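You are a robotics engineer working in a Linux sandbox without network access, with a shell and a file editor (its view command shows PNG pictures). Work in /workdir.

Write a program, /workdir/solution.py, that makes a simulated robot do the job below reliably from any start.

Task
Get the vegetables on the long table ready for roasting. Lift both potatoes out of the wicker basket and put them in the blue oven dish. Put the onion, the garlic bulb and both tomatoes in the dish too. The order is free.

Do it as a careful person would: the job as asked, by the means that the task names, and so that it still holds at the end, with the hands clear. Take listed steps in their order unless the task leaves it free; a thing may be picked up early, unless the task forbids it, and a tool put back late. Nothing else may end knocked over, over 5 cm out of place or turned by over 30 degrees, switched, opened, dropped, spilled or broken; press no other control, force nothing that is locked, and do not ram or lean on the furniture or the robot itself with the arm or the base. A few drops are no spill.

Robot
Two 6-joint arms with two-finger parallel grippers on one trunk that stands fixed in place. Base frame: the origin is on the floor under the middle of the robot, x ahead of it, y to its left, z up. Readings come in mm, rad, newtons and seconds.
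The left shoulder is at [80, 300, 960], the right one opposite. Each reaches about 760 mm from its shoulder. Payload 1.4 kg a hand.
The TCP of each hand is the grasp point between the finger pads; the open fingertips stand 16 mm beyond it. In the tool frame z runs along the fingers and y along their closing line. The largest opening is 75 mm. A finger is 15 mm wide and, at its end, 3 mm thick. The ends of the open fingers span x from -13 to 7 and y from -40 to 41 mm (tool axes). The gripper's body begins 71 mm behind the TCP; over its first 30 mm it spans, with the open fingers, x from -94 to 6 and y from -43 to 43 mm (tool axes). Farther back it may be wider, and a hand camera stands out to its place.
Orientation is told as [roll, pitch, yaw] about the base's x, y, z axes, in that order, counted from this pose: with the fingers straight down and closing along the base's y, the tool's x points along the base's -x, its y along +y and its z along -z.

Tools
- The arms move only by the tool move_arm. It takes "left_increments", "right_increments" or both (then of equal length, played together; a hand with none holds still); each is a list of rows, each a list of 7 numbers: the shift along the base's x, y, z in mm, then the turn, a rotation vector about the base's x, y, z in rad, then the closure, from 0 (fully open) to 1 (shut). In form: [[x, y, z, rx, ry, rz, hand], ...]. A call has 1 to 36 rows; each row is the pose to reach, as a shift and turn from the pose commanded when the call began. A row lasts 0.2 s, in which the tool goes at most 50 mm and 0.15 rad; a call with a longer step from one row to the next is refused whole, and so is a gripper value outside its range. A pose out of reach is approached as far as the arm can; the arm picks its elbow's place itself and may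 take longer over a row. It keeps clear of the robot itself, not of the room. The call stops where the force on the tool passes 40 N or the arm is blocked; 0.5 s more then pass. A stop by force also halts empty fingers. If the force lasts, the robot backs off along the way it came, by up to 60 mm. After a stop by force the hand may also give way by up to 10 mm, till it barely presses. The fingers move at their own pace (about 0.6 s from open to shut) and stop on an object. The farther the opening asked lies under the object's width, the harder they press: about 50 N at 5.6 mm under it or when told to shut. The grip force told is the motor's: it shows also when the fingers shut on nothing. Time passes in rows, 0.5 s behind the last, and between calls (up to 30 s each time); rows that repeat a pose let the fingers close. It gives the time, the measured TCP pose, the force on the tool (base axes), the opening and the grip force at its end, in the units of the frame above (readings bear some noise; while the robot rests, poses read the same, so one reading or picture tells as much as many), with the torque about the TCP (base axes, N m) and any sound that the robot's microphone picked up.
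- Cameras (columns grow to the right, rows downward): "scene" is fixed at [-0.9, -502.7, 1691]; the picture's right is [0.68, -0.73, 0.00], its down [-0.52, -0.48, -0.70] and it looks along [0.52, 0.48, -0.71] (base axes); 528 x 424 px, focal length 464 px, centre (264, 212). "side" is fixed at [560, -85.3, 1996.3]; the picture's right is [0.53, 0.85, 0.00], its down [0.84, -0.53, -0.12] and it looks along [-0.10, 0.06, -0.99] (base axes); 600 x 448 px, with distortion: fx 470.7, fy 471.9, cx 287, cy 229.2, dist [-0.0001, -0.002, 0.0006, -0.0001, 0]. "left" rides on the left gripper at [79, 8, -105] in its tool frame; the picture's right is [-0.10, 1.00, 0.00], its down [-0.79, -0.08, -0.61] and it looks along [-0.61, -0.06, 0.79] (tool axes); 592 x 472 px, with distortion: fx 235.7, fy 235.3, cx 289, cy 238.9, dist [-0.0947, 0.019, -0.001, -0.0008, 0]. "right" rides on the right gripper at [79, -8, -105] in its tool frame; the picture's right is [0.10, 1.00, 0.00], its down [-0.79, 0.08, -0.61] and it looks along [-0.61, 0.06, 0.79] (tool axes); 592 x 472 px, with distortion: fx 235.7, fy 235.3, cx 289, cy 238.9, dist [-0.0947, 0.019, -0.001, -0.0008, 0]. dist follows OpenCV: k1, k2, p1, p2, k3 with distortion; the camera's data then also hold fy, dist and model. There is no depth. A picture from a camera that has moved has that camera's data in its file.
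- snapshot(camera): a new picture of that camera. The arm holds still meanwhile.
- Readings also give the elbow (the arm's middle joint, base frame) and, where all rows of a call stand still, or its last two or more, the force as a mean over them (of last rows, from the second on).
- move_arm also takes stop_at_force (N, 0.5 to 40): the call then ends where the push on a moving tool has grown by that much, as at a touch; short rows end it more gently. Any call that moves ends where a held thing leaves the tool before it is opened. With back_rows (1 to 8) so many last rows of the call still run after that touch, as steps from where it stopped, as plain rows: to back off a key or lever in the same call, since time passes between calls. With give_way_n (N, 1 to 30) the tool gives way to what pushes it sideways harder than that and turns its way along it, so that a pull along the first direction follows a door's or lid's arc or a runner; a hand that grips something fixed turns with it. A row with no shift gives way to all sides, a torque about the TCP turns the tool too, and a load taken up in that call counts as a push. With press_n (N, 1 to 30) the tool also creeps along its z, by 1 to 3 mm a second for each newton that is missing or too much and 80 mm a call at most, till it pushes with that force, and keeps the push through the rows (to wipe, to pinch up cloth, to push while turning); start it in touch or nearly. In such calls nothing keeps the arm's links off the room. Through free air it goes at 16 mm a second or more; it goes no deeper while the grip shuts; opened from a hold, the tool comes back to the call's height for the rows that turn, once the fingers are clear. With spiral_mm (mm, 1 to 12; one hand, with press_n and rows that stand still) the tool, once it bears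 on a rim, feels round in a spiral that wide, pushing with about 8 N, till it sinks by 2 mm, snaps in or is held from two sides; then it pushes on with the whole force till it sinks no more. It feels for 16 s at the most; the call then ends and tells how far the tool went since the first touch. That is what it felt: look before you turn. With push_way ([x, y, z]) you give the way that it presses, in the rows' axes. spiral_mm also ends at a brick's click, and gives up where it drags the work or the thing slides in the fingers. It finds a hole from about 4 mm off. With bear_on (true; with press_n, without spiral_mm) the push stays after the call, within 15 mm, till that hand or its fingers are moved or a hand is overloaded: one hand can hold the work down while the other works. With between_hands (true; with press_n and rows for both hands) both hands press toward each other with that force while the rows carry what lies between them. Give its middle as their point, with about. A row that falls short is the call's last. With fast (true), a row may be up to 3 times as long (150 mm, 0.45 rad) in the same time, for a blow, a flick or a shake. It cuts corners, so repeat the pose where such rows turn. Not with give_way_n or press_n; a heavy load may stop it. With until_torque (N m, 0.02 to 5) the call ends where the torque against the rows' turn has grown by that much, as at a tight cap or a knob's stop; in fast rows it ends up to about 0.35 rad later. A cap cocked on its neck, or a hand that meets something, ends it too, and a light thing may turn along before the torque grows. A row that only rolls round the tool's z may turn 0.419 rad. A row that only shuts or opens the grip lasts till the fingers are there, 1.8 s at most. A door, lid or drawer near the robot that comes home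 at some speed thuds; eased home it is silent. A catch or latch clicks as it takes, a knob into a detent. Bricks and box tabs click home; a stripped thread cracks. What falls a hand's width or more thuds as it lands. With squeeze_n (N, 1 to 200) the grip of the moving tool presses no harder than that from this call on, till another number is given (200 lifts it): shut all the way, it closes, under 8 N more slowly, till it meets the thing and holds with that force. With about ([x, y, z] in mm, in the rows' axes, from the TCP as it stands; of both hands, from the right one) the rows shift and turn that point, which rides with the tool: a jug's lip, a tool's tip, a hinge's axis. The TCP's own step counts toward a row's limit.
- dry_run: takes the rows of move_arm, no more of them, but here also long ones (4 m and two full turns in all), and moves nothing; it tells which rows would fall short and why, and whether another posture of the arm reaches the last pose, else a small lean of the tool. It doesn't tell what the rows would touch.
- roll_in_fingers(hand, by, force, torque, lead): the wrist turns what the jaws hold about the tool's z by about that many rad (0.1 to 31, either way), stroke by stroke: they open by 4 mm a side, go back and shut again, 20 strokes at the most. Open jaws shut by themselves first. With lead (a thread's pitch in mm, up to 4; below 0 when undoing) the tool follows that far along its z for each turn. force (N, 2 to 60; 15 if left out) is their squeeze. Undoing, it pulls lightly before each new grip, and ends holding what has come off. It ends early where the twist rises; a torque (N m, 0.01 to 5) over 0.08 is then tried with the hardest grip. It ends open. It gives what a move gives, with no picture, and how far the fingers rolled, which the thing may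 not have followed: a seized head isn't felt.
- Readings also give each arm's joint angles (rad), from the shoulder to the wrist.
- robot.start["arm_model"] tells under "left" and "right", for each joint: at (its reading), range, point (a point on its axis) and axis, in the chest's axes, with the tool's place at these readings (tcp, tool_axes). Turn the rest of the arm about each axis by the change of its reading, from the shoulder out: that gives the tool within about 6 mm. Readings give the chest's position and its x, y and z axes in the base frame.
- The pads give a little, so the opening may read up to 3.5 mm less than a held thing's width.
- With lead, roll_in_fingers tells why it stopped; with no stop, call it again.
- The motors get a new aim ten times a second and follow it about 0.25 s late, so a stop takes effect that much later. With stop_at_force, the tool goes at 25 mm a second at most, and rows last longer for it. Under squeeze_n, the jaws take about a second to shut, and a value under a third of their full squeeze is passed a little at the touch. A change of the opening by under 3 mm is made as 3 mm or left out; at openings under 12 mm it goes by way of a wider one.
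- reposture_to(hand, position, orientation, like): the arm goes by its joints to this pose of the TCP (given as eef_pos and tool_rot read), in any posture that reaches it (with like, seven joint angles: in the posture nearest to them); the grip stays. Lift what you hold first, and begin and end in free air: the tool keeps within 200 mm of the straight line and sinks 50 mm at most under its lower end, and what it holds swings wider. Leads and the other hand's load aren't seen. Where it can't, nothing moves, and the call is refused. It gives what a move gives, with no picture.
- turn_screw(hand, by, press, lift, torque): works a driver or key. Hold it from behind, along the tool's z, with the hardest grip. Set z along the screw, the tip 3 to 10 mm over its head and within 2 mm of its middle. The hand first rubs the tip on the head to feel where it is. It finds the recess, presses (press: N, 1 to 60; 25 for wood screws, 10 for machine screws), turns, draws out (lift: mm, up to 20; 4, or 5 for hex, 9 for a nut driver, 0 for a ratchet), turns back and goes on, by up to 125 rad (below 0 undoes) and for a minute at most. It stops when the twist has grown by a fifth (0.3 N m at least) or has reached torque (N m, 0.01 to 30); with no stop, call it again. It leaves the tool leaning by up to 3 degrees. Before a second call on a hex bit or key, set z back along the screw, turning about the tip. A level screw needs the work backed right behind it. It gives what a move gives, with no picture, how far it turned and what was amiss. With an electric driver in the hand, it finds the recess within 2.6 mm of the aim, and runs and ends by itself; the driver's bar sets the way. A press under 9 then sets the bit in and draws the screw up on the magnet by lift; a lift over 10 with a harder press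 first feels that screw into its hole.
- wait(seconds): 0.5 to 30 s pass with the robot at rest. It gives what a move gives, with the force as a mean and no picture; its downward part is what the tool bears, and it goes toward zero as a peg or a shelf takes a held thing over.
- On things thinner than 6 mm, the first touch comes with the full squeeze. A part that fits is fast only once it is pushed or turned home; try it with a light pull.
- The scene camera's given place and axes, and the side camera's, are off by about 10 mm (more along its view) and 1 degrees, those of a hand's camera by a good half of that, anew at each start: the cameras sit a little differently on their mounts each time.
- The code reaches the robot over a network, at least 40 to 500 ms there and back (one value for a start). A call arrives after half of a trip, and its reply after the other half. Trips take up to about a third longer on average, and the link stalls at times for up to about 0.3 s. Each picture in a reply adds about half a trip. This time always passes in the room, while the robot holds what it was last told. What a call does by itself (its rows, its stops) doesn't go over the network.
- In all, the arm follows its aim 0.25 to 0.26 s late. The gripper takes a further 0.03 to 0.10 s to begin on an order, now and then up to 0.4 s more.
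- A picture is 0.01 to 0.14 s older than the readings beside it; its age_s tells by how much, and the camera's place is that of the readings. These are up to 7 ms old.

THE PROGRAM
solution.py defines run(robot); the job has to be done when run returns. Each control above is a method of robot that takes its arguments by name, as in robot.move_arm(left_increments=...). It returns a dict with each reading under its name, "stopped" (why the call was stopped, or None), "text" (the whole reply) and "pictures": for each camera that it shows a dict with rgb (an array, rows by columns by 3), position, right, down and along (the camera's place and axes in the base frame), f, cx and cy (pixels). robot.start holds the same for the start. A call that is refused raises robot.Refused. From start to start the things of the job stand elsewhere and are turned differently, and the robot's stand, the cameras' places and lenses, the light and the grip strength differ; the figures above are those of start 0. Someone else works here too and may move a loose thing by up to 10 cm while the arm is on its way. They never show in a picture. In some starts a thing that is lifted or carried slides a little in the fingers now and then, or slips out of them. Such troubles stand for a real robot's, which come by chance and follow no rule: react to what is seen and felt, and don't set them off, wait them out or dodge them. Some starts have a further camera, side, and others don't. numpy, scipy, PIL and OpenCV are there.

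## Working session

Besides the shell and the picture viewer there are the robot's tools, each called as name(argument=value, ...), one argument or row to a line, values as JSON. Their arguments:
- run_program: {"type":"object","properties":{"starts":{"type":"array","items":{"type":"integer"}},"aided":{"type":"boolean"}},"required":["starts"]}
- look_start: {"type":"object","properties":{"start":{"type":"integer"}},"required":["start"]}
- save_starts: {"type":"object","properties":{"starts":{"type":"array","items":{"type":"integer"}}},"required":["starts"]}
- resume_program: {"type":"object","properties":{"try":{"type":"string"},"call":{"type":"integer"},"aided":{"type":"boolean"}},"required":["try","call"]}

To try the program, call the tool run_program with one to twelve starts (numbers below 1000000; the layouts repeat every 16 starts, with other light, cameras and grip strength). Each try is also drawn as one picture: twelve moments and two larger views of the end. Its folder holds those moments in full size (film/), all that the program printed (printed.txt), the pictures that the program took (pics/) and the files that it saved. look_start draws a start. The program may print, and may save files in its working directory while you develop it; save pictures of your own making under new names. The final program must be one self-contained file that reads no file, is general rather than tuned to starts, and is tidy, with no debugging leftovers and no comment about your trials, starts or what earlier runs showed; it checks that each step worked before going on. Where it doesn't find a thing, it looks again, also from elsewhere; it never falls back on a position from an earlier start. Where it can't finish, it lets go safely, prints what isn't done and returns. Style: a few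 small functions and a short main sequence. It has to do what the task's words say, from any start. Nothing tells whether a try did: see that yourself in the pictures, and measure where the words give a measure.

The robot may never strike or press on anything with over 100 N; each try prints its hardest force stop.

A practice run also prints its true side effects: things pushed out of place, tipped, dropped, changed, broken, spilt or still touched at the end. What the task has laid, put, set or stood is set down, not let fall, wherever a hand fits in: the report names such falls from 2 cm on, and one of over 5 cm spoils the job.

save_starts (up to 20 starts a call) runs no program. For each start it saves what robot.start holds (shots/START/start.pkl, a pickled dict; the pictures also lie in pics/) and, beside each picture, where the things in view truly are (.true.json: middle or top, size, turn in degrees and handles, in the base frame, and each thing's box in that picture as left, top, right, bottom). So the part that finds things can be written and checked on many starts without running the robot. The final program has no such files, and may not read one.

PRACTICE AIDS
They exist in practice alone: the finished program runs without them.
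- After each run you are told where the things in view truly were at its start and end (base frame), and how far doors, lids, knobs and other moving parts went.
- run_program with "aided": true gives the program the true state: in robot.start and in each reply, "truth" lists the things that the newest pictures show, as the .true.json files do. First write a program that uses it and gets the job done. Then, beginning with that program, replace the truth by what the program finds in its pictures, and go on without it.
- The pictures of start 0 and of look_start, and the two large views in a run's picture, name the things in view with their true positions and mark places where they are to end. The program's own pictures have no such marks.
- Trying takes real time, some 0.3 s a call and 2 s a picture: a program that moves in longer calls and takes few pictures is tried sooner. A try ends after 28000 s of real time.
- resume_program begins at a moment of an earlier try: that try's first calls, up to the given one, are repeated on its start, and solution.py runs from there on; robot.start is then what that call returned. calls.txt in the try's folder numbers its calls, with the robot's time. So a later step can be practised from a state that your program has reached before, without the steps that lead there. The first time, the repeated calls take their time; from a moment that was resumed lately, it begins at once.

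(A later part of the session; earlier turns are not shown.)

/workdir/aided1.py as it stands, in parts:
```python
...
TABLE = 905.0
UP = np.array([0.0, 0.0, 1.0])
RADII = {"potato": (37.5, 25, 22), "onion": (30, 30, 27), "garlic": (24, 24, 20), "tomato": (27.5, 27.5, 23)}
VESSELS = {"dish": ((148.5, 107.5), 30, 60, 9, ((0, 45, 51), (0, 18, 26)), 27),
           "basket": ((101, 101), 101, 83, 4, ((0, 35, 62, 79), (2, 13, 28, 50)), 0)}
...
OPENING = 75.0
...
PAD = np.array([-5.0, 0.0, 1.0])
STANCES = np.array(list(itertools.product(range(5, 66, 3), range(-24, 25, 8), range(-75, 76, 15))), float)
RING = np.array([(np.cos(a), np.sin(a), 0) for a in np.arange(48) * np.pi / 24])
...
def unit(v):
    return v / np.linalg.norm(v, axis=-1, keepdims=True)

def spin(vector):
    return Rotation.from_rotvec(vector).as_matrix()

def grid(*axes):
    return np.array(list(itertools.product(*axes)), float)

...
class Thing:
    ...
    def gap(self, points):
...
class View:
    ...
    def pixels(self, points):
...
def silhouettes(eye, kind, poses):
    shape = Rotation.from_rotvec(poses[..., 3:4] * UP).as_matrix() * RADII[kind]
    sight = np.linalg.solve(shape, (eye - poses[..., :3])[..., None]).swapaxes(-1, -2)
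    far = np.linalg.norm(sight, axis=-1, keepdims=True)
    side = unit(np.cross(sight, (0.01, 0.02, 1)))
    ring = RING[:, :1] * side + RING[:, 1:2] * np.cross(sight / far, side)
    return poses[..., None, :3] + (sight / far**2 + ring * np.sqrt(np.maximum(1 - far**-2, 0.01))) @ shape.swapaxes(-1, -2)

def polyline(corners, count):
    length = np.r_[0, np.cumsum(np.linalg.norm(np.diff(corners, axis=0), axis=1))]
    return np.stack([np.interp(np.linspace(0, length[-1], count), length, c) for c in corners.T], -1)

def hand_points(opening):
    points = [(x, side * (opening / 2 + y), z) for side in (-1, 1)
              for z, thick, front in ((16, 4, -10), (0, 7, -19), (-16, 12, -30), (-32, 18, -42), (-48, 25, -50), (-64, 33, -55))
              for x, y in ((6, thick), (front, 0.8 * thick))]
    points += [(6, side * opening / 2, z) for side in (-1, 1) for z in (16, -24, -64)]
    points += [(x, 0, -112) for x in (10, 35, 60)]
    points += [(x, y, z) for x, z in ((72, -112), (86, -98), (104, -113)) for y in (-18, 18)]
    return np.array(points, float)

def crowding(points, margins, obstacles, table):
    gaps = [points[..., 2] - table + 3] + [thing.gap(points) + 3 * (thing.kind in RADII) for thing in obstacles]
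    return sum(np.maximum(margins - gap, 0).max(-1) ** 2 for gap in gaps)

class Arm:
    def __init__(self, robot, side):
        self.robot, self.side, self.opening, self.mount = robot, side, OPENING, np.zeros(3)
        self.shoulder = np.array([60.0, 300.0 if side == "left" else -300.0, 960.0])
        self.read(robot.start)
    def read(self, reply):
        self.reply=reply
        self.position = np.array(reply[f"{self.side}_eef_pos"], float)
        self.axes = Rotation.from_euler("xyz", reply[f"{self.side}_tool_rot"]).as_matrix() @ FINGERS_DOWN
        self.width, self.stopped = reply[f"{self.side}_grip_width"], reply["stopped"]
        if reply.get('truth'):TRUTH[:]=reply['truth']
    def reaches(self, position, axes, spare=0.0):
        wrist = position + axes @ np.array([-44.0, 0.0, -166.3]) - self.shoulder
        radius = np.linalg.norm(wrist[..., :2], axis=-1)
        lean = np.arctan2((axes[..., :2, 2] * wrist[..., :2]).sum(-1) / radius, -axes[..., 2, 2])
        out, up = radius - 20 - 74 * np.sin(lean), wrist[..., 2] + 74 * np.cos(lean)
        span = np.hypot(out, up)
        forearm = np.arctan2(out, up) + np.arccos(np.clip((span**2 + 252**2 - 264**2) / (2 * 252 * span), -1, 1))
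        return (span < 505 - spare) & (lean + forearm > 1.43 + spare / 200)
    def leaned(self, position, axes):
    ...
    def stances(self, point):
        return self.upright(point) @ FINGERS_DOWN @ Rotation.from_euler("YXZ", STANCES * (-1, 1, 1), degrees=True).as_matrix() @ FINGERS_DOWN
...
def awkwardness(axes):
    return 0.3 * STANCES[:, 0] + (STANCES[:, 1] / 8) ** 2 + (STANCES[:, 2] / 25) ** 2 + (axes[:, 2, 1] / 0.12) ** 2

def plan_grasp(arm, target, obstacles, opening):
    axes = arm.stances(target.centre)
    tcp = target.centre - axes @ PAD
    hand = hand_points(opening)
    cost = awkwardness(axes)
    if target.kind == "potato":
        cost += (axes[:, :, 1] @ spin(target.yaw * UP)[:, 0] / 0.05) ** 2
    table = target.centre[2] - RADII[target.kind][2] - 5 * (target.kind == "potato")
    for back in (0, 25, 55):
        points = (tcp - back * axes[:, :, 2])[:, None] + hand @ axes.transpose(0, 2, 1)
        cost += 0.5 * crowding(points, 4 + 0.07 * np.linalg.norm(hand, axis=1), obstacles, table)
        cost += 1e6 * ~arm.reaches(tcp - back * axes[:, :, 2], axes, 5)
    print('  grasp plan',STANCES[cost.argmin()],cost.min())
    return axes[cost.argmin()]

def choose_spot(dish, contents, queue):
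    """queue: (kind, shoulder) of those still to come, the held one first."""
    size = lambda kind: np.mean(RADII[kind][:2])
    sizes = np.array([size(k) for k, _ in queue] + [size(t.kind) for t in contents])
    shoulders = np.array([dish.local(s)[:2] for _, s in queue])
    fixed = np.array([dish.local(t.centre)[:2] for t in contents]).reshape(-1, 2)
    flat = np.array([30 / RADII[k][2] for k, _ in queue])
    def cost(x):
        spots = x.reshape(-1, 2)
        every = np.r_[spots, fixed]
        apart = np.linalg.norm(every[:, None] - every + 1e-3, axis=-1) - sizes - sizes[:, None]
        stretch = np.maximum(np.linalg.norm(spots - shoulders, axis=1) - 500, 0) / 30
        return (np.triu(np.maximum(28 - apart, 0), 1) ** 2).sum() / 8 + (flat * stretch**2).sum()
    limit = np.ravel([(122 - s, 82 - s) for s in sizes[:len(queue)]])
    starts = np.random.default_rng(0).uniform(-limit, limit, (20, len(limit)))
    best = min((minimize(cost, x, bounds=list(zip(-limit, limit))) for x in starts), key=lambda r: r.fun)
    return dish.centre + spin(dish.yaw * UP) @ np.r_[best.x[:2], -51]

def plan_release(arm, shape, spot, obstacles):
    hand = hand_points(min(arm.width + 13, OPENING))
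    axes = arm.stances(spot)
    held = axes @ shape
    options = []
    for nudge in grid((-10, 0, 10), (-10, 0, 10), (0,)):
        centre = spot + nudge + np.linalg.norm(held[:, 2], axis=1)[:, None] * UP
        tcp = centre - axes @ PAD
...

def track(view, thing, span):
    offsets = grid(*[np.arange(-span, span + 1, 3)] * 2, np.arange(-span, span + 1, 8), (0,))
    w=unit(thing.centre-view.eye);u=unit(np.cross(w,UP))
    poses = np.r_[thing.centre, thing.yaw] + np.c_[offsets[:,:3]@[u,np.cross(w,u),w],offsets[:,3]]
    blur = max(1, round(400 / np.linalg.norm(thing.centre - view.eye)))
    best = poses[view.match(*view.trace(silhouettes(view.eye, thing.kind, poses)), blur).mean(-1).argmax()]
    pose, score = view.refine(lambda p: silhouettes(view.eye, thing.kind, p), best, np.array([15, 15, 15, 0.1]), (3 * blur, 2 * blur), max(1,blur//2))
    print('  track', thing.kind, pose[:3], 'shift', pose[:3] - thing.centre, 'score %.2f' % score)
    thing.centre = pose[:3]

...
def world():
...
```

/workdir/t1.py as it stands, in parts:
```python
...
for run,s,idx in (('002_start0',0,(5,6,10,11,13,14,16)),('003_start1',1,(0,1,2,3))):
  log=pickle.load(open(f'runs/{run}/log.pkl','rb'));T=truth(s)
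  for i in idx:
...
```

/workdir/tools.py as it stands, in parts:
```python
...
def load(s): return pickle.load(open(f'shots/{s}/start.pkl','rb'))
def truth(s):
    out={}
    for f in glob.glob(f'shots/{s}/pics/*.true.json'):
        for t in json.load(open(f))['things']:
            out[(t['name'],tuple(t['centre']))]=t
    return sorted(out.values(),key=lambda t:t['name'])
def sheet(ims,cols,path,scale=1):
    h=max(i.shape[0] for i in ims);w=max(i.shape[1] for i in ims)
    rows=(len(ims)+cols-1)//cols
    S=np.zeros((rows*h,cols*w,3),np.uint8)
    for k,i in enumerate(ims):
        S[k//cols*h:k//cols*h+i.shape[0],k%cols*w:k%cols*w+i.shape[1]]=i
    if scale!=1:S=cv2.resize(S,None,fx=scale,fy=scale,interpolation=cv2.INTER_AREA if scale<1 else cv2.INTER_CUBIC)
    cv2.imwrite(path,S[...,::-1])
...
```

View /workdir/runs/006_start0/film.png

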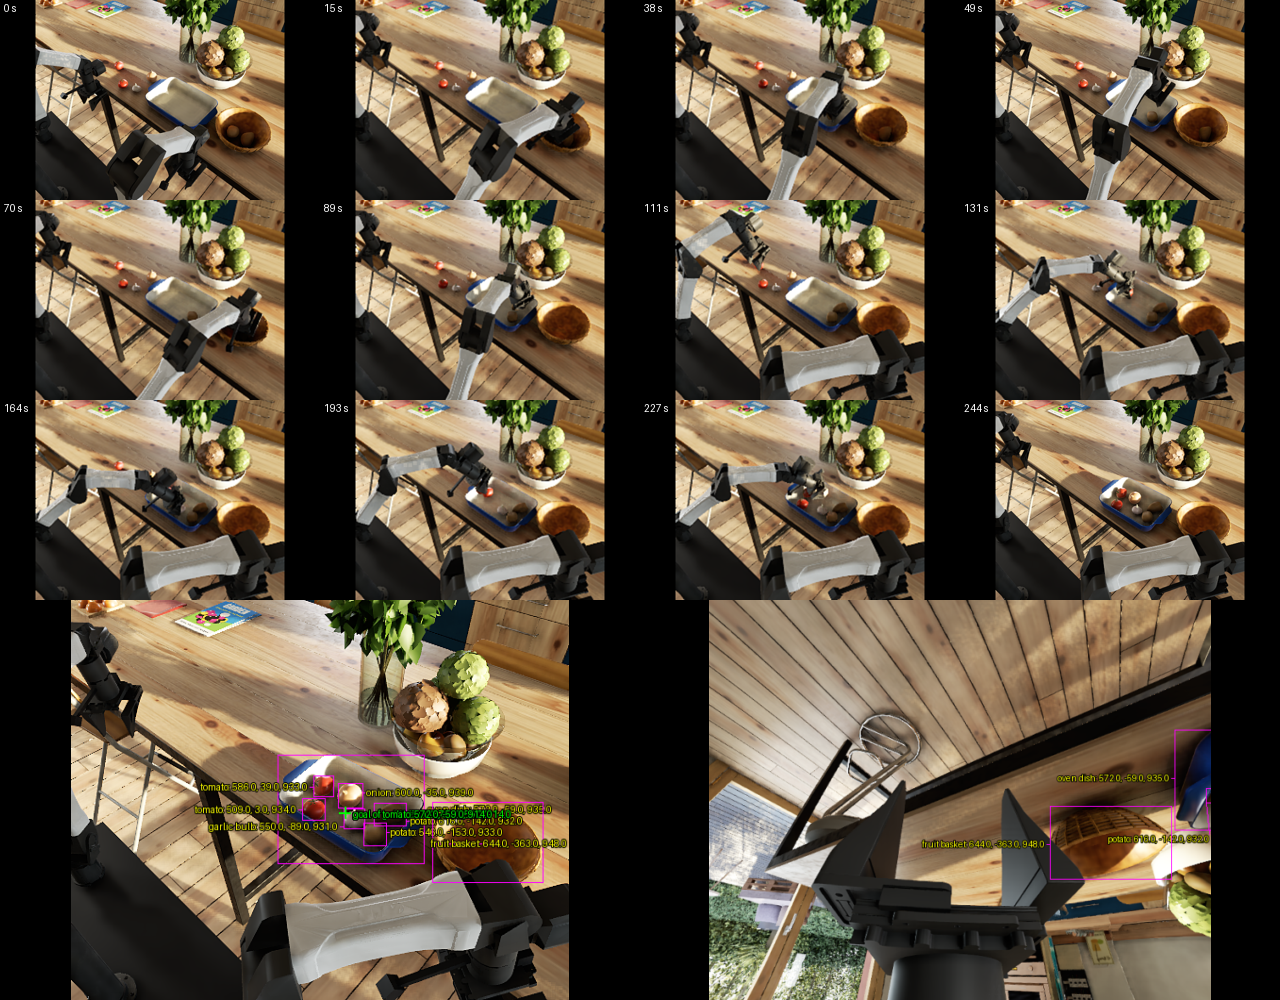

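```bash
cd /workdir; cat > t5.py <<'E'
from tools import *
import aided1 as A, sys
from aided1 import *
log=pickle.load(open(sys.argv[1]+'/log.pkl','rb'))
ims=[]
for e in log:
    A.TRUTH[:]=e['truth'];W=A.world()
    if e['tag'].startswith('down'):
        H=hand_points(e['width']+3);P=e['pos']+H@e['axes'].T
        print(e['tag'],e['pos'],[(t.kind,t.centre) for t in W if t.kind=='dish' or np.linalg.norm(t.centre-e['pos'])<30])
        for t in W:
            g=t.gap(P)
            if g.min()<15:print('    ',t.kind,[(H[i],round(g[i],1)) for i in np.argsort(g)[:3]])
    if e['tag'].startswith(('pick','down')):
        v=View(e['pic'],e['axes']@e['mount']);im=(255*(e['pic']['rgb']/255.)**.7).astype(np.uint8)
        for t in W:
            if t.kind in RADII:
                for q in v.pixels(silhouettes(v.eye,t.kind,np.r_[t.centre,t.yaw])):cv2.circle(im,(int(q.real),int(q.imag)),1,(0,255,0),-1)
        im=im[70:350,110:470].copy();cv2.putText(im,e['tag'],(5,20),0,.6,(255,255,0),2);ims.append(im)
sheet(ims[:25],5,'v/a.png')
E
python3 t5.py runs/006_start0
```

```text
down potato [ 535.3 -170.2  940.3] [('potato', array([ 562., -166.,  935.])), ('dish', array([590., -80., 965.]))]
     potato [(array([-10. ,  25.3,  16. ]), np.float64(0.8)), (array([-10. , -25.3,  16. ]), np.float64(3.8)), (array([-19. ,  27.7,   0. ]), np.float64(4.3))]
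     dish [(array([  6. , -26.1,  16. ]), np.float64(10.1)), (array([  6. , -22.1,  16. ]), np.float64(10.4)), (array([  6. , -47.1, -48. ]), np.float64(11.7))]
down potato [ 649.5 -163.9  929.9] [('dish', array([590., -80., 965.])), ('potato', array([ 636., -156.,  935.]))]
     potato [(array([  6. , -47.7, -48. ]), np.float64(5.2)), (array([  6. , -55.7, -64. ]), np.float64(5.8)), (array([  6. , -40.7, -32. ]), np.float64(12.5))]
     dish [(array([  6. , -26.7,  16. ]), np.float64(-3.0)), (array([  6. , -22.7,  16. ]), np.float64(-2.0)), (array([-10. ,  25.9,  16. ]), np.float64(4.9))]
     potato [(array([  6. , -22.7, -24. ]), np.float64(-1.0)), (array([  6. ,  22.7, -24. ]), np.float64(0.2)), (array([ 6. , 29.7,  0. ]), np.float64(7.5))]
down tomato [618.6  14.3 933.9] [('dish', array([590., -80., 965.])), ('tomato', array([617.,  15., 939.]))]
     dish [(array([  6. , -30.3,  16. ]), np.float64(2.2)), (array([  6. , -26.3,  16. ]), np.float64(2.9)), (array([  6. ,  51.3, -48. ]), np.float64(3.9))]
     garlic [(array([ 104.,  -18., -113.]), np.float64(10.2)), (array([ 104.,   18., -113.]), np.float64(11.0)), (array([ 86., -18., -98.]), np.float64(30.6))]
     tomato [(array([  6. , -26.3, -24. ]), np.float64(6.3)), (array([  6. ,  26.3, -24. ]), np.float64(7.1)), (array([ 6. , 33.3,  0. ]), np.float64(7.4))]
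down garlic [544.5 -95.  936.4] [('dish', array([590., -80., 965.])), ('garlic', array([ 558., -101.,  942.]))]
     dish [(array([  6. , -50.1, -48. ]), np.float64(0.6)), (array([  6. , -25.1, -64. ]), np.float64(8.6)), (array([ 6. , 29.1, 16. ]), np.float64(9.7))]
     garlic [(array([-10. ,  28.3,  16. ]), np.float64(3.4)), (array([-19. ,  30.7,   0. ]), np.float64(4.6)), (array([ 6. , 25.1, 16. ]), np.float64(9.0))]
down tomato [530.5 -15.7 931.8] [('dish', array([589., -80., 965.])), ('tomato', array([531., -14., 934.]))]
     dish [(array([ 6. , 30.3, 16. ]), np.float64(3.5)), (array([ 6. , 26.3, 16. ]), np.float64(3.6)), (array([  6. , -26.3,  16. ]), np.float64(4.7))]
     tomato [(array([ 6. , 33.3,  0. ]), np.float64(5.2)), (array([ 6. , 26.3, 16. ]), np.float64(5.8)), (array([-10. ,  29.5,  16. ]), np.float64(7.2))]
down onion [626.7 -54.9 969.7] [('dish', array([589., -80., 965.])), ('onion', array([629., -58., 977.]))]
     dish [(array([ 104.,   18., -113.]), np.float64(1.7)), (array([ 104.,  -18., -113.]), np.float64(13.1)), (array([ 86.,  18., -98.]), np.float64(20.1))]
     onion [(array([-10. ,  34.7,  16. ]), np.float64(7.7)), (array([ 6. , 31.5, 16. ]), np.float64(8.0)), (array([-19. ,  37.1,   0. ]), np.float64(8.4))]
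     tomato [(array([ 86., -18., -98.]), np.float64(11.0)), (array([  72.,  -18., -112.]), np.float64(23.9)), (array([ 104.,  -18., -113.]), np.float64(29.0))]
```

View /workdir/v/a.png

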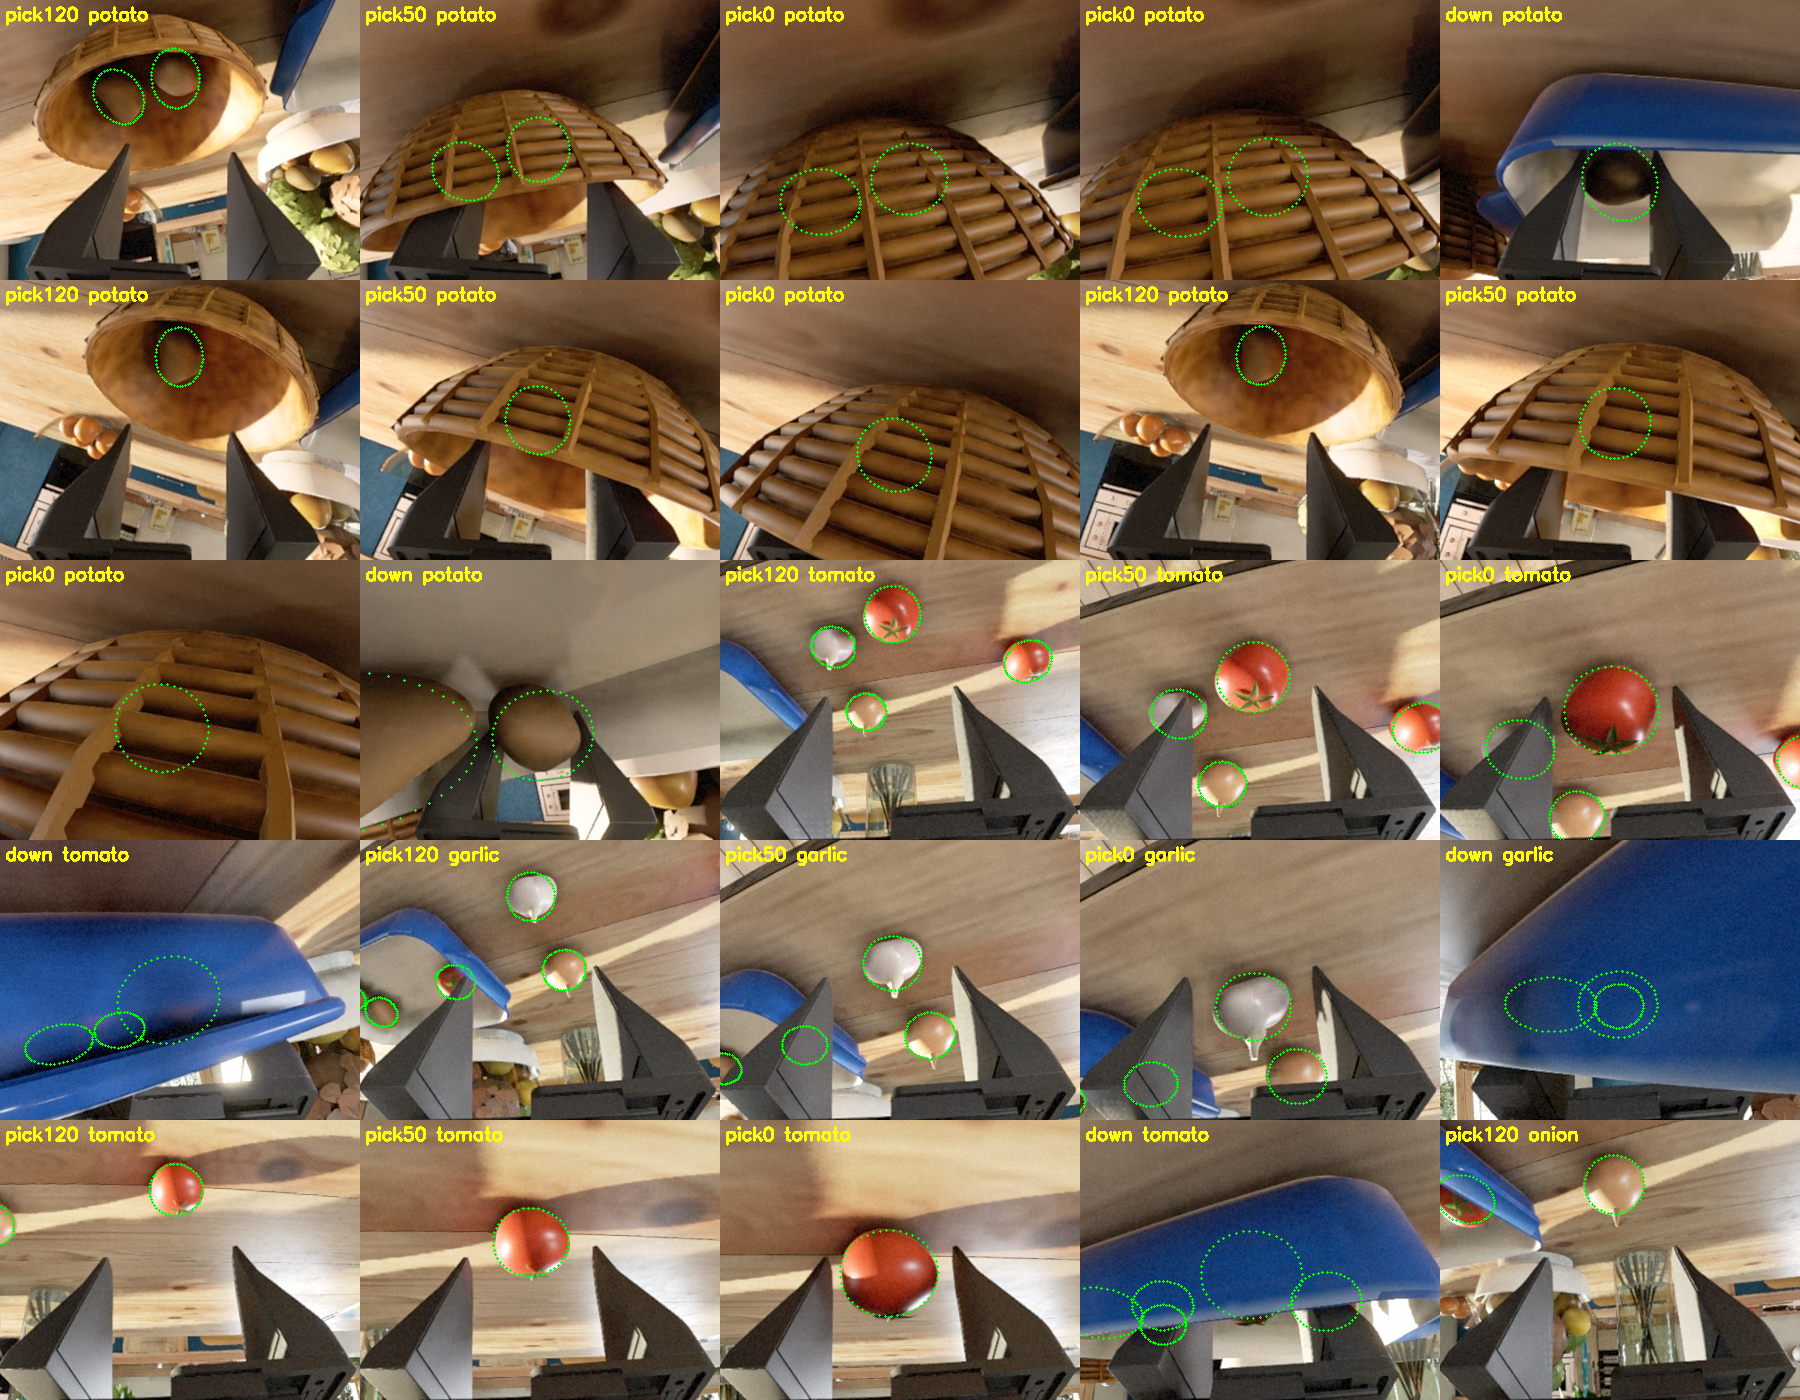

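```bash
cd /workdir; python3 - <<'E'
s=open('aided1.py').read()
a=s.index('def hand_points');b=s.index('class Arm:')
s=s[:a]+'''def hand_points(opening):
    ribs = [polyline(np.array(rib, float), 11) for rib in (((6, 4, 16), (6, 8, 0), (6, 34, -64)), ((-10, 4, 16), (-20, 7, 0), (-55, 28, -64)))]
    finger = np.r_[ribs[0], ribs[1][::2], [(6, 0, 16)]] + (0, opening / 2, 0)
    stalk = polyline(np.array([(10, 0, -111.0), (70, 0, -111)]), 7)
    camera = polyline(np.array([(70, 0, -112.0), (87, 0, -97), (104, 0, -113)]), 5)
    return np.r_[finger, finger * (1, -1, 1), stalk, camera + (0, 20, 0), camera - (0, 20, 0)]

def crowding(points, margins, obstacles, table):
    gaps = [points[..., 2] - table + 2] + [thing.gap(points) + 4 * (thing.kind in RADII) for thing in obstacles]
    return sum(np.maximum(margins - gap, 0).max(-1) ** 2 for gap in gaps)

def hand_crowding(tcp, axes, opening, obstacles, table):
    hand = hand_points(opening)
    return crowding(tcp[..., None, :] + hand @ axes.swapaxes(-1, -2), 5 + 0.07 * np.linalg.norm(hand, axis=1), obstacles, table)

'''+s[b:]
s=s.replace('(span < 505 - spare)','(span < 511 - spare)').replace('60, 9, ((0, 45, 51), (0, 18, 26))','60, 6, ((0, 45, 54), (2, 18, 26))')
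s=s.replace('range(5, 66, 3), range(-24, 25, 8), range(-75, 76, 15)','range(5, 62, 2), range(-24, 25, 8), range(-72, 73, 12)')
a=s.index('def plan_grasp');b=s.index('def track')
s=s[:a]+'''def plan_grasp(arm, target, obstacles, opening):
    axes = arm.stances(target.centre)
    cost = awkwardness(axes) + 1e6 * ~arm.reaches(target.centre - axes @ PAD, axes, 4)
    if target.kind == "potato":
        cost += (axes[:, :, 1] @ spin(target.yaw * UP)[:, 0] / 0.05) ** 2
    keep = np.argsort(cost)[:300]
    axes, rise = axes[keep], np.array([0.0, 3.0, 6.0])[:, None]
    tcp = target.centre - axes @ PAD + rise[..., None] * UP
    cost = cost[keep] + rise**2 / 2 + sum(hand_crowding(tcp - back * axes[:, :, 2], axes, opening, obstacles, TABLE) for back in (0, 15, 35, 60)) / 2
    i, j = np.unravel_index(cost.argmin(), cost.shape)
    plan_grasp.info=(STANCES[keep[j]],rise[i,0])
    return cost[i, j], axes[j], (target.centre - tcp[i, j]) @ axes[j]

def plan_release(arm, shape, pad, width, spot, obstacles):
    axes = arm.stances(spot)
    held = axes @ shape
    centre = spot + np.linalg.norm(held[:, 2], axis=1)[:, None] * UP
    tcp = centre - axes @ pad
    cost = awkwardness(axes) + 150 * (1 - unit(held[:, :, 2])[:, 2]) + 1e6 * ~arm.reaches(tcp, axes, 4)
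    keep = np.argsort(cost)[:100]
    cost = cost[keep] + hand_crowding(tcp[keep], axes[keep], min(width + 12, OPENING), obstacles, spot[2])
    cost += crowding(centre[keep, None] + RING[::4] @ held[keep].swapaxes(1, 2), 11, obstacles, -np.inf)
    best = keep[cost.argmin()]
    plan_release.info=STANCES[best]
    return cost.min(), tcp[best], axes[best]

def choose_spot(arm, shape, pad, width, dish, obstacles, later):
    spots = dish.centre + grid(range(-96, 97, 16), range(-56, 57, 14), (-54,)) @ spin(dish.yaw * UP).T
    spots = spots[np.min([t.gap(spots + 24 * UP) for t in obstacles], 0) > 20]
    own = np.array([plan_release(arm, shape, pad, width, s, obstacles)[0] for s in spots])
    blocked = sum(np.maximum(45 - t.gap(spots + 24 * UP), 0) ** 2 / 4 for t in obstacles if t.kind in RADII)
    stretch = lambda a: np.linalg.norm((spots - a.shoulder)[:, :2], axis=1)
    costs = np.array([own - 0.2 * stretch(arm)] + [own if a is arm else blocked + (np.maximum(stretch(a) - 520, 0) / 15) ** 2 for a in later])
    clash = np.maximum(80 - np.linalg.norm(spots[:, None] - spots, axis=-1), 0) ** 2 / 5
    plans = np.random.default_rng(0).integers(len(spots), size=(300, len(costs)))
    for i in list(range(len(costs))) * 4:
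        plans[:, i] = (costs[i] + clash[np.delete(plans, i, 1)].sum(1)).argmin(1)
    total = costs[np.arange(len(costs)), plans].sum(1) + clash[plans[:, :, None], plans[:, None]].sum((1, 2)) / 2
    return spots[plans[total.argmin(), 0]]

'''+s[b:]
open('aided2.py','w').write(s)
E
cat > t2.py <<'E'
from tools import *
import aided2 as A
from aided2 import *
import time,sys
class Rb: pass
for s in map(int,sys.argv[1:]):
    rb=Rb();rb.start=load(s);L,R=Arm(rb,'left'),Arm(rb,'right')
    A.TRUTH[:]=truth(s);W=world();dish=[t for t in W if t.kind=='dish'][0]
    print(s,dish.centre)
    veg=[t for t in W if t.kind in RADII];near=lambda t:L if t.centre[1]>0 else R
    while veg:
        t0=time.time()
        op=lambda t:62 if t.kind=='potato' else 75
        t=min(veg,key=lambda t:plan_grasp(near(t),t,[o for o in W if o is not t],op(t))[0]+1000*(t.kind=='potato'));veg.remove(t)
        arm=near(t);obs=[o for o in W if o is not t]
        c,ax,pad=plan_grasp(arm,t,obs,op(t));st=plan_grasp.info
        def gaps(P): return np.round([min(o.gap(P[a:b]).min() for o in obs if (o.kind in RADII)==k) for k in (0,1) for a,b in ((0,36),(36,99))])
        g=gaps(t.centre-ax@pad+hand_points(op(t))@ax.T)
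        shape=ax.T@spin(t.yaw*UP)*RADII[t.kind];w=2*RADII[t.kind][1]-3
        spot=choose_spot(arm,shape,pad,w,dish,obs,[near(o) for o in veg])
        c2,tcp,ax2=plan_release(arm,shape,pad,w,spot,obs)
        g2=gaps(tcp+hand_points(w+12)@ax2.T)
        print('  %7s'%t.kind,st,'%.0f'%c,g,'->',(spot-dish.centre)[:2],plan_release.info,'%.0f'%c2,g2,'%.1fs'%(time.time()-t0))
        t.centre=tcp+ax2@pad;h=ax2@shape;t.yaw=np.arctan2(h[1,0],h[0,0])
E
python3 t2.py 0 6 5 7 1
```

```text
0 [590. -80. 965.]
   tomato (array([5., 0., 0.]), np.float64(0.0)) 2 [ 76. 179.  10. 125.] -> [-42. -64.] [51.  8. 24.] 144 [  2.  22. 150. 241.] 2.6s
   garlic (array([11.,  0.,  0.]), np.float64(0.0)) 8 [ 12. 109.  68. 156.] -> [14. 80.] [ 43. -16. -24.] 160 [ 2.  4. 77. 83.] 1.9s
   tomato (array([25.,  0.,  0.]), np.float64(0.0)) 8 [221. 284. 144. 225.] -> [-28.   0.] [43.  8. 12.] 42 [  7.  18.   1. 113.] 1.3s
    onion (array([37.,  0.,  0.]), np.float64(0.0)) 11 [ 12.  79.  96. 177.] -> [-42.  64.] [33.  8. 12.] 25 [  9.  34.   1. 125.] 0.9s
   potato (array([ 29.,   8., -12.]), np.float64(3.0)) 58 [  4.  15.  -2. 104.] -> [28. 16.] [39. 16. 24.] 53 [ 8. 12.  2.  8.] 0.7s
   potato (array([29., -8., 12.]), np.float64(3.0)) 27 [  3.  11. 169. 211.] -> [ 28. -80.] [31.  0. 12.] 96 [ 6.  6. 10. 56.] 0.6s
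6 [590. -80. 965.]
   tomato (array([5., 0., 0.]), np.float64(0.0)) 2 [245. 302.  51. 153.] -> [-42. -64.] [51.  8. 24.] 144 [  2.  22. 150. 241.] 2.8s
   garlic (array([11.,  0.,  0.]), np.float64(0.0)) 8 [ 12. 109.  68. 156.] -> [14. 80.] [ 43. -16. -24.] 160 [ 2.  4. 77. 83.] 2.3s
   tomato (array([25.,  0.,  0.]), np.float64(0.0)) 8 [174. 242. 102. 191.] -> [-28.   0.] [43.  8. 12.] 42 [  7.  18.   1. 113.] 1.9s
    onion (array([37.,  0.,  0.]), np.float64(0.0)) 11 [ 12.  79.  96. 177.] -> [-42.  64.] [33.  8. 12.] 25 [  9.  34.   1. 125.] 1.4s
   potato (array([ 29.,   8., -12.]), np.float64(3.0)) 58 [  4.  15.  -2. 104.] -> [28. 16.] [39. 16. 24.] 53 [ 8. 12.  2.  8.] 0.8s
   potato (array([29., -8., 12.]), np.float64(3.0)) 27 [  3.  11. 169. 211.] -> [ 28. -80.] [31.  0. 12.] 96 [ 6.  6. 10. 56.] 0.4s
5 [590.  20. 965.]
   tomato (array([13.,  0.,  0.]), np.float64(0.0)) 4 [204. 261.  31. 131.] -> [ 56. -16.] [ 49.  -8. -12.] 71 [  3.  15. 156. 124.] 1.9s
   garlic (array([7., 0., 0.]), np.float64(0.0)) 5 [ 11. 101.  41. 141.] -> [ 0. 32.] [33.  8. 12.] 45 [  5.  12.  25. 139.] 2.2s
   tomato (array([17.,  0.,  0.]), np.float64(0.0)) 5 [110. 181.  63. 167.] -> [-42. -16.] [31. 16. 24.] 23 [  8.  33.   7. 130.] 1.9s
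    onion (array([ 35.,  -8., -12.]), np.float64(0.0)) 12 [ 17.  90. 146. 226.] -> [-56.  64.] [25.  0. 12.] 12 [  9.  47.  14. 133.] 1.1s
   potato (array([27., -8., 12.]), np.float64(6.0)) 57 [  5.  15.  -1. 102.] -> [ 28. -80.] [39.  8. 24.] 48 [ 7.  9. 26. 79.] 0.9s
   potato (array([ 27.,   8., -12.]), np.float64(3.0)) 27 [  3.  15. 120. 194.] -> [-42. -80.] [25.  8. 12.] 36 [  5.  36.   6. 125.] 0.6s
7 [540. -80. 965.]
   tomato (array([5., 0., 0.]), np.float64(0.0)) 2 [160. 239.  55. 153.] -> [ 42. -16.] [ 49.  -8. -12.] 65 [  8.  14. 157. 108.] 2.4s
   garlic (array([7., 0., 0.]), np.float64(0.0)) 5 [ 11. 107.  64. 151.] -> [-28. -64.] [45. 24. 24.] 76 [  6.  18.  27. 148.] 1.9s
   tomato (array([23.,  0.,  0.]), np.float64(0.0)) 8 [111. 166.  32. 128.] -> [-28.   0.] [35.  8. 12.] 18 [  7.  23.   4. 124.] 1.6s
    onion (array([27.,  0.,  0.]), np.float64(0.0)) 8 [ 13.  80. 172. 239.] -> [28. 80.] [ 33. -16. -36.] 28 [  7.  13.  31. 146.] 1.2s
   potato (array([15.,  8.,  0.]), np.float64(6.0)) 39 [  5.  15.  -0. 105.] -> [ 42. -80.] [23.  8. 24.] 13 [ 9. 22.  5. 83.] 0.8s
   potato (array([19., -8., 12.]), np.float64(3.0)) 23 [  4.  10. 157. 222.] -> [-42.  80.] [23.  0.  0.] 12 [ 9. 23.  9. 93.] 0.5s
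1 [490. -30. 965.]
   tomato (array([5., 0., 0.]), np.float64(0.0)) 2 [194. 251.  31. 130.] -> [-28. -80.] [31.  8. 12.] 27 [  8.  16. 133. 231.] 2.4s
   tomato (array([5., 0., 0.]), np.float64(0.0)) 2 [ 97. 167.  35. 105.] -> [42. 64.] [25.  0.  0.] 17 [ 8. 17. 87. 96.] 2.0s
    onion (array([15.,  0.,  0.]), np.float64(0.0)) 4 [11. 68. 86. 58.] -> [ 28. -16.] [ 31.  -8. -12.] 17 [11. 23. 11. 68.] 1.6s
   garlic (array([7., 0., 0.]), np.float64(0.0)) 5 [ 11. 105. 122. 226.] -> [-42.  80.] [7. 0. 0.] 6 [  7.  49.  34. 129.] 1.1s
   potato (array([ 7.,  0., 12.]), np.float64(6.0)) 40 [  3.  35.   2. 112.] -> [ 42. -80.] [15.  8. 36.] 11 [13. 17.  3. 87.] 0.8s
   potato (array([5., 8., 0.]), np.float64(3.0)) 22 [  3.  31. 119. 186.] -> [-42.  16.] [ 11.   0. -12.] 5 [ 10.  47.   4. 109.] 0.6s
```

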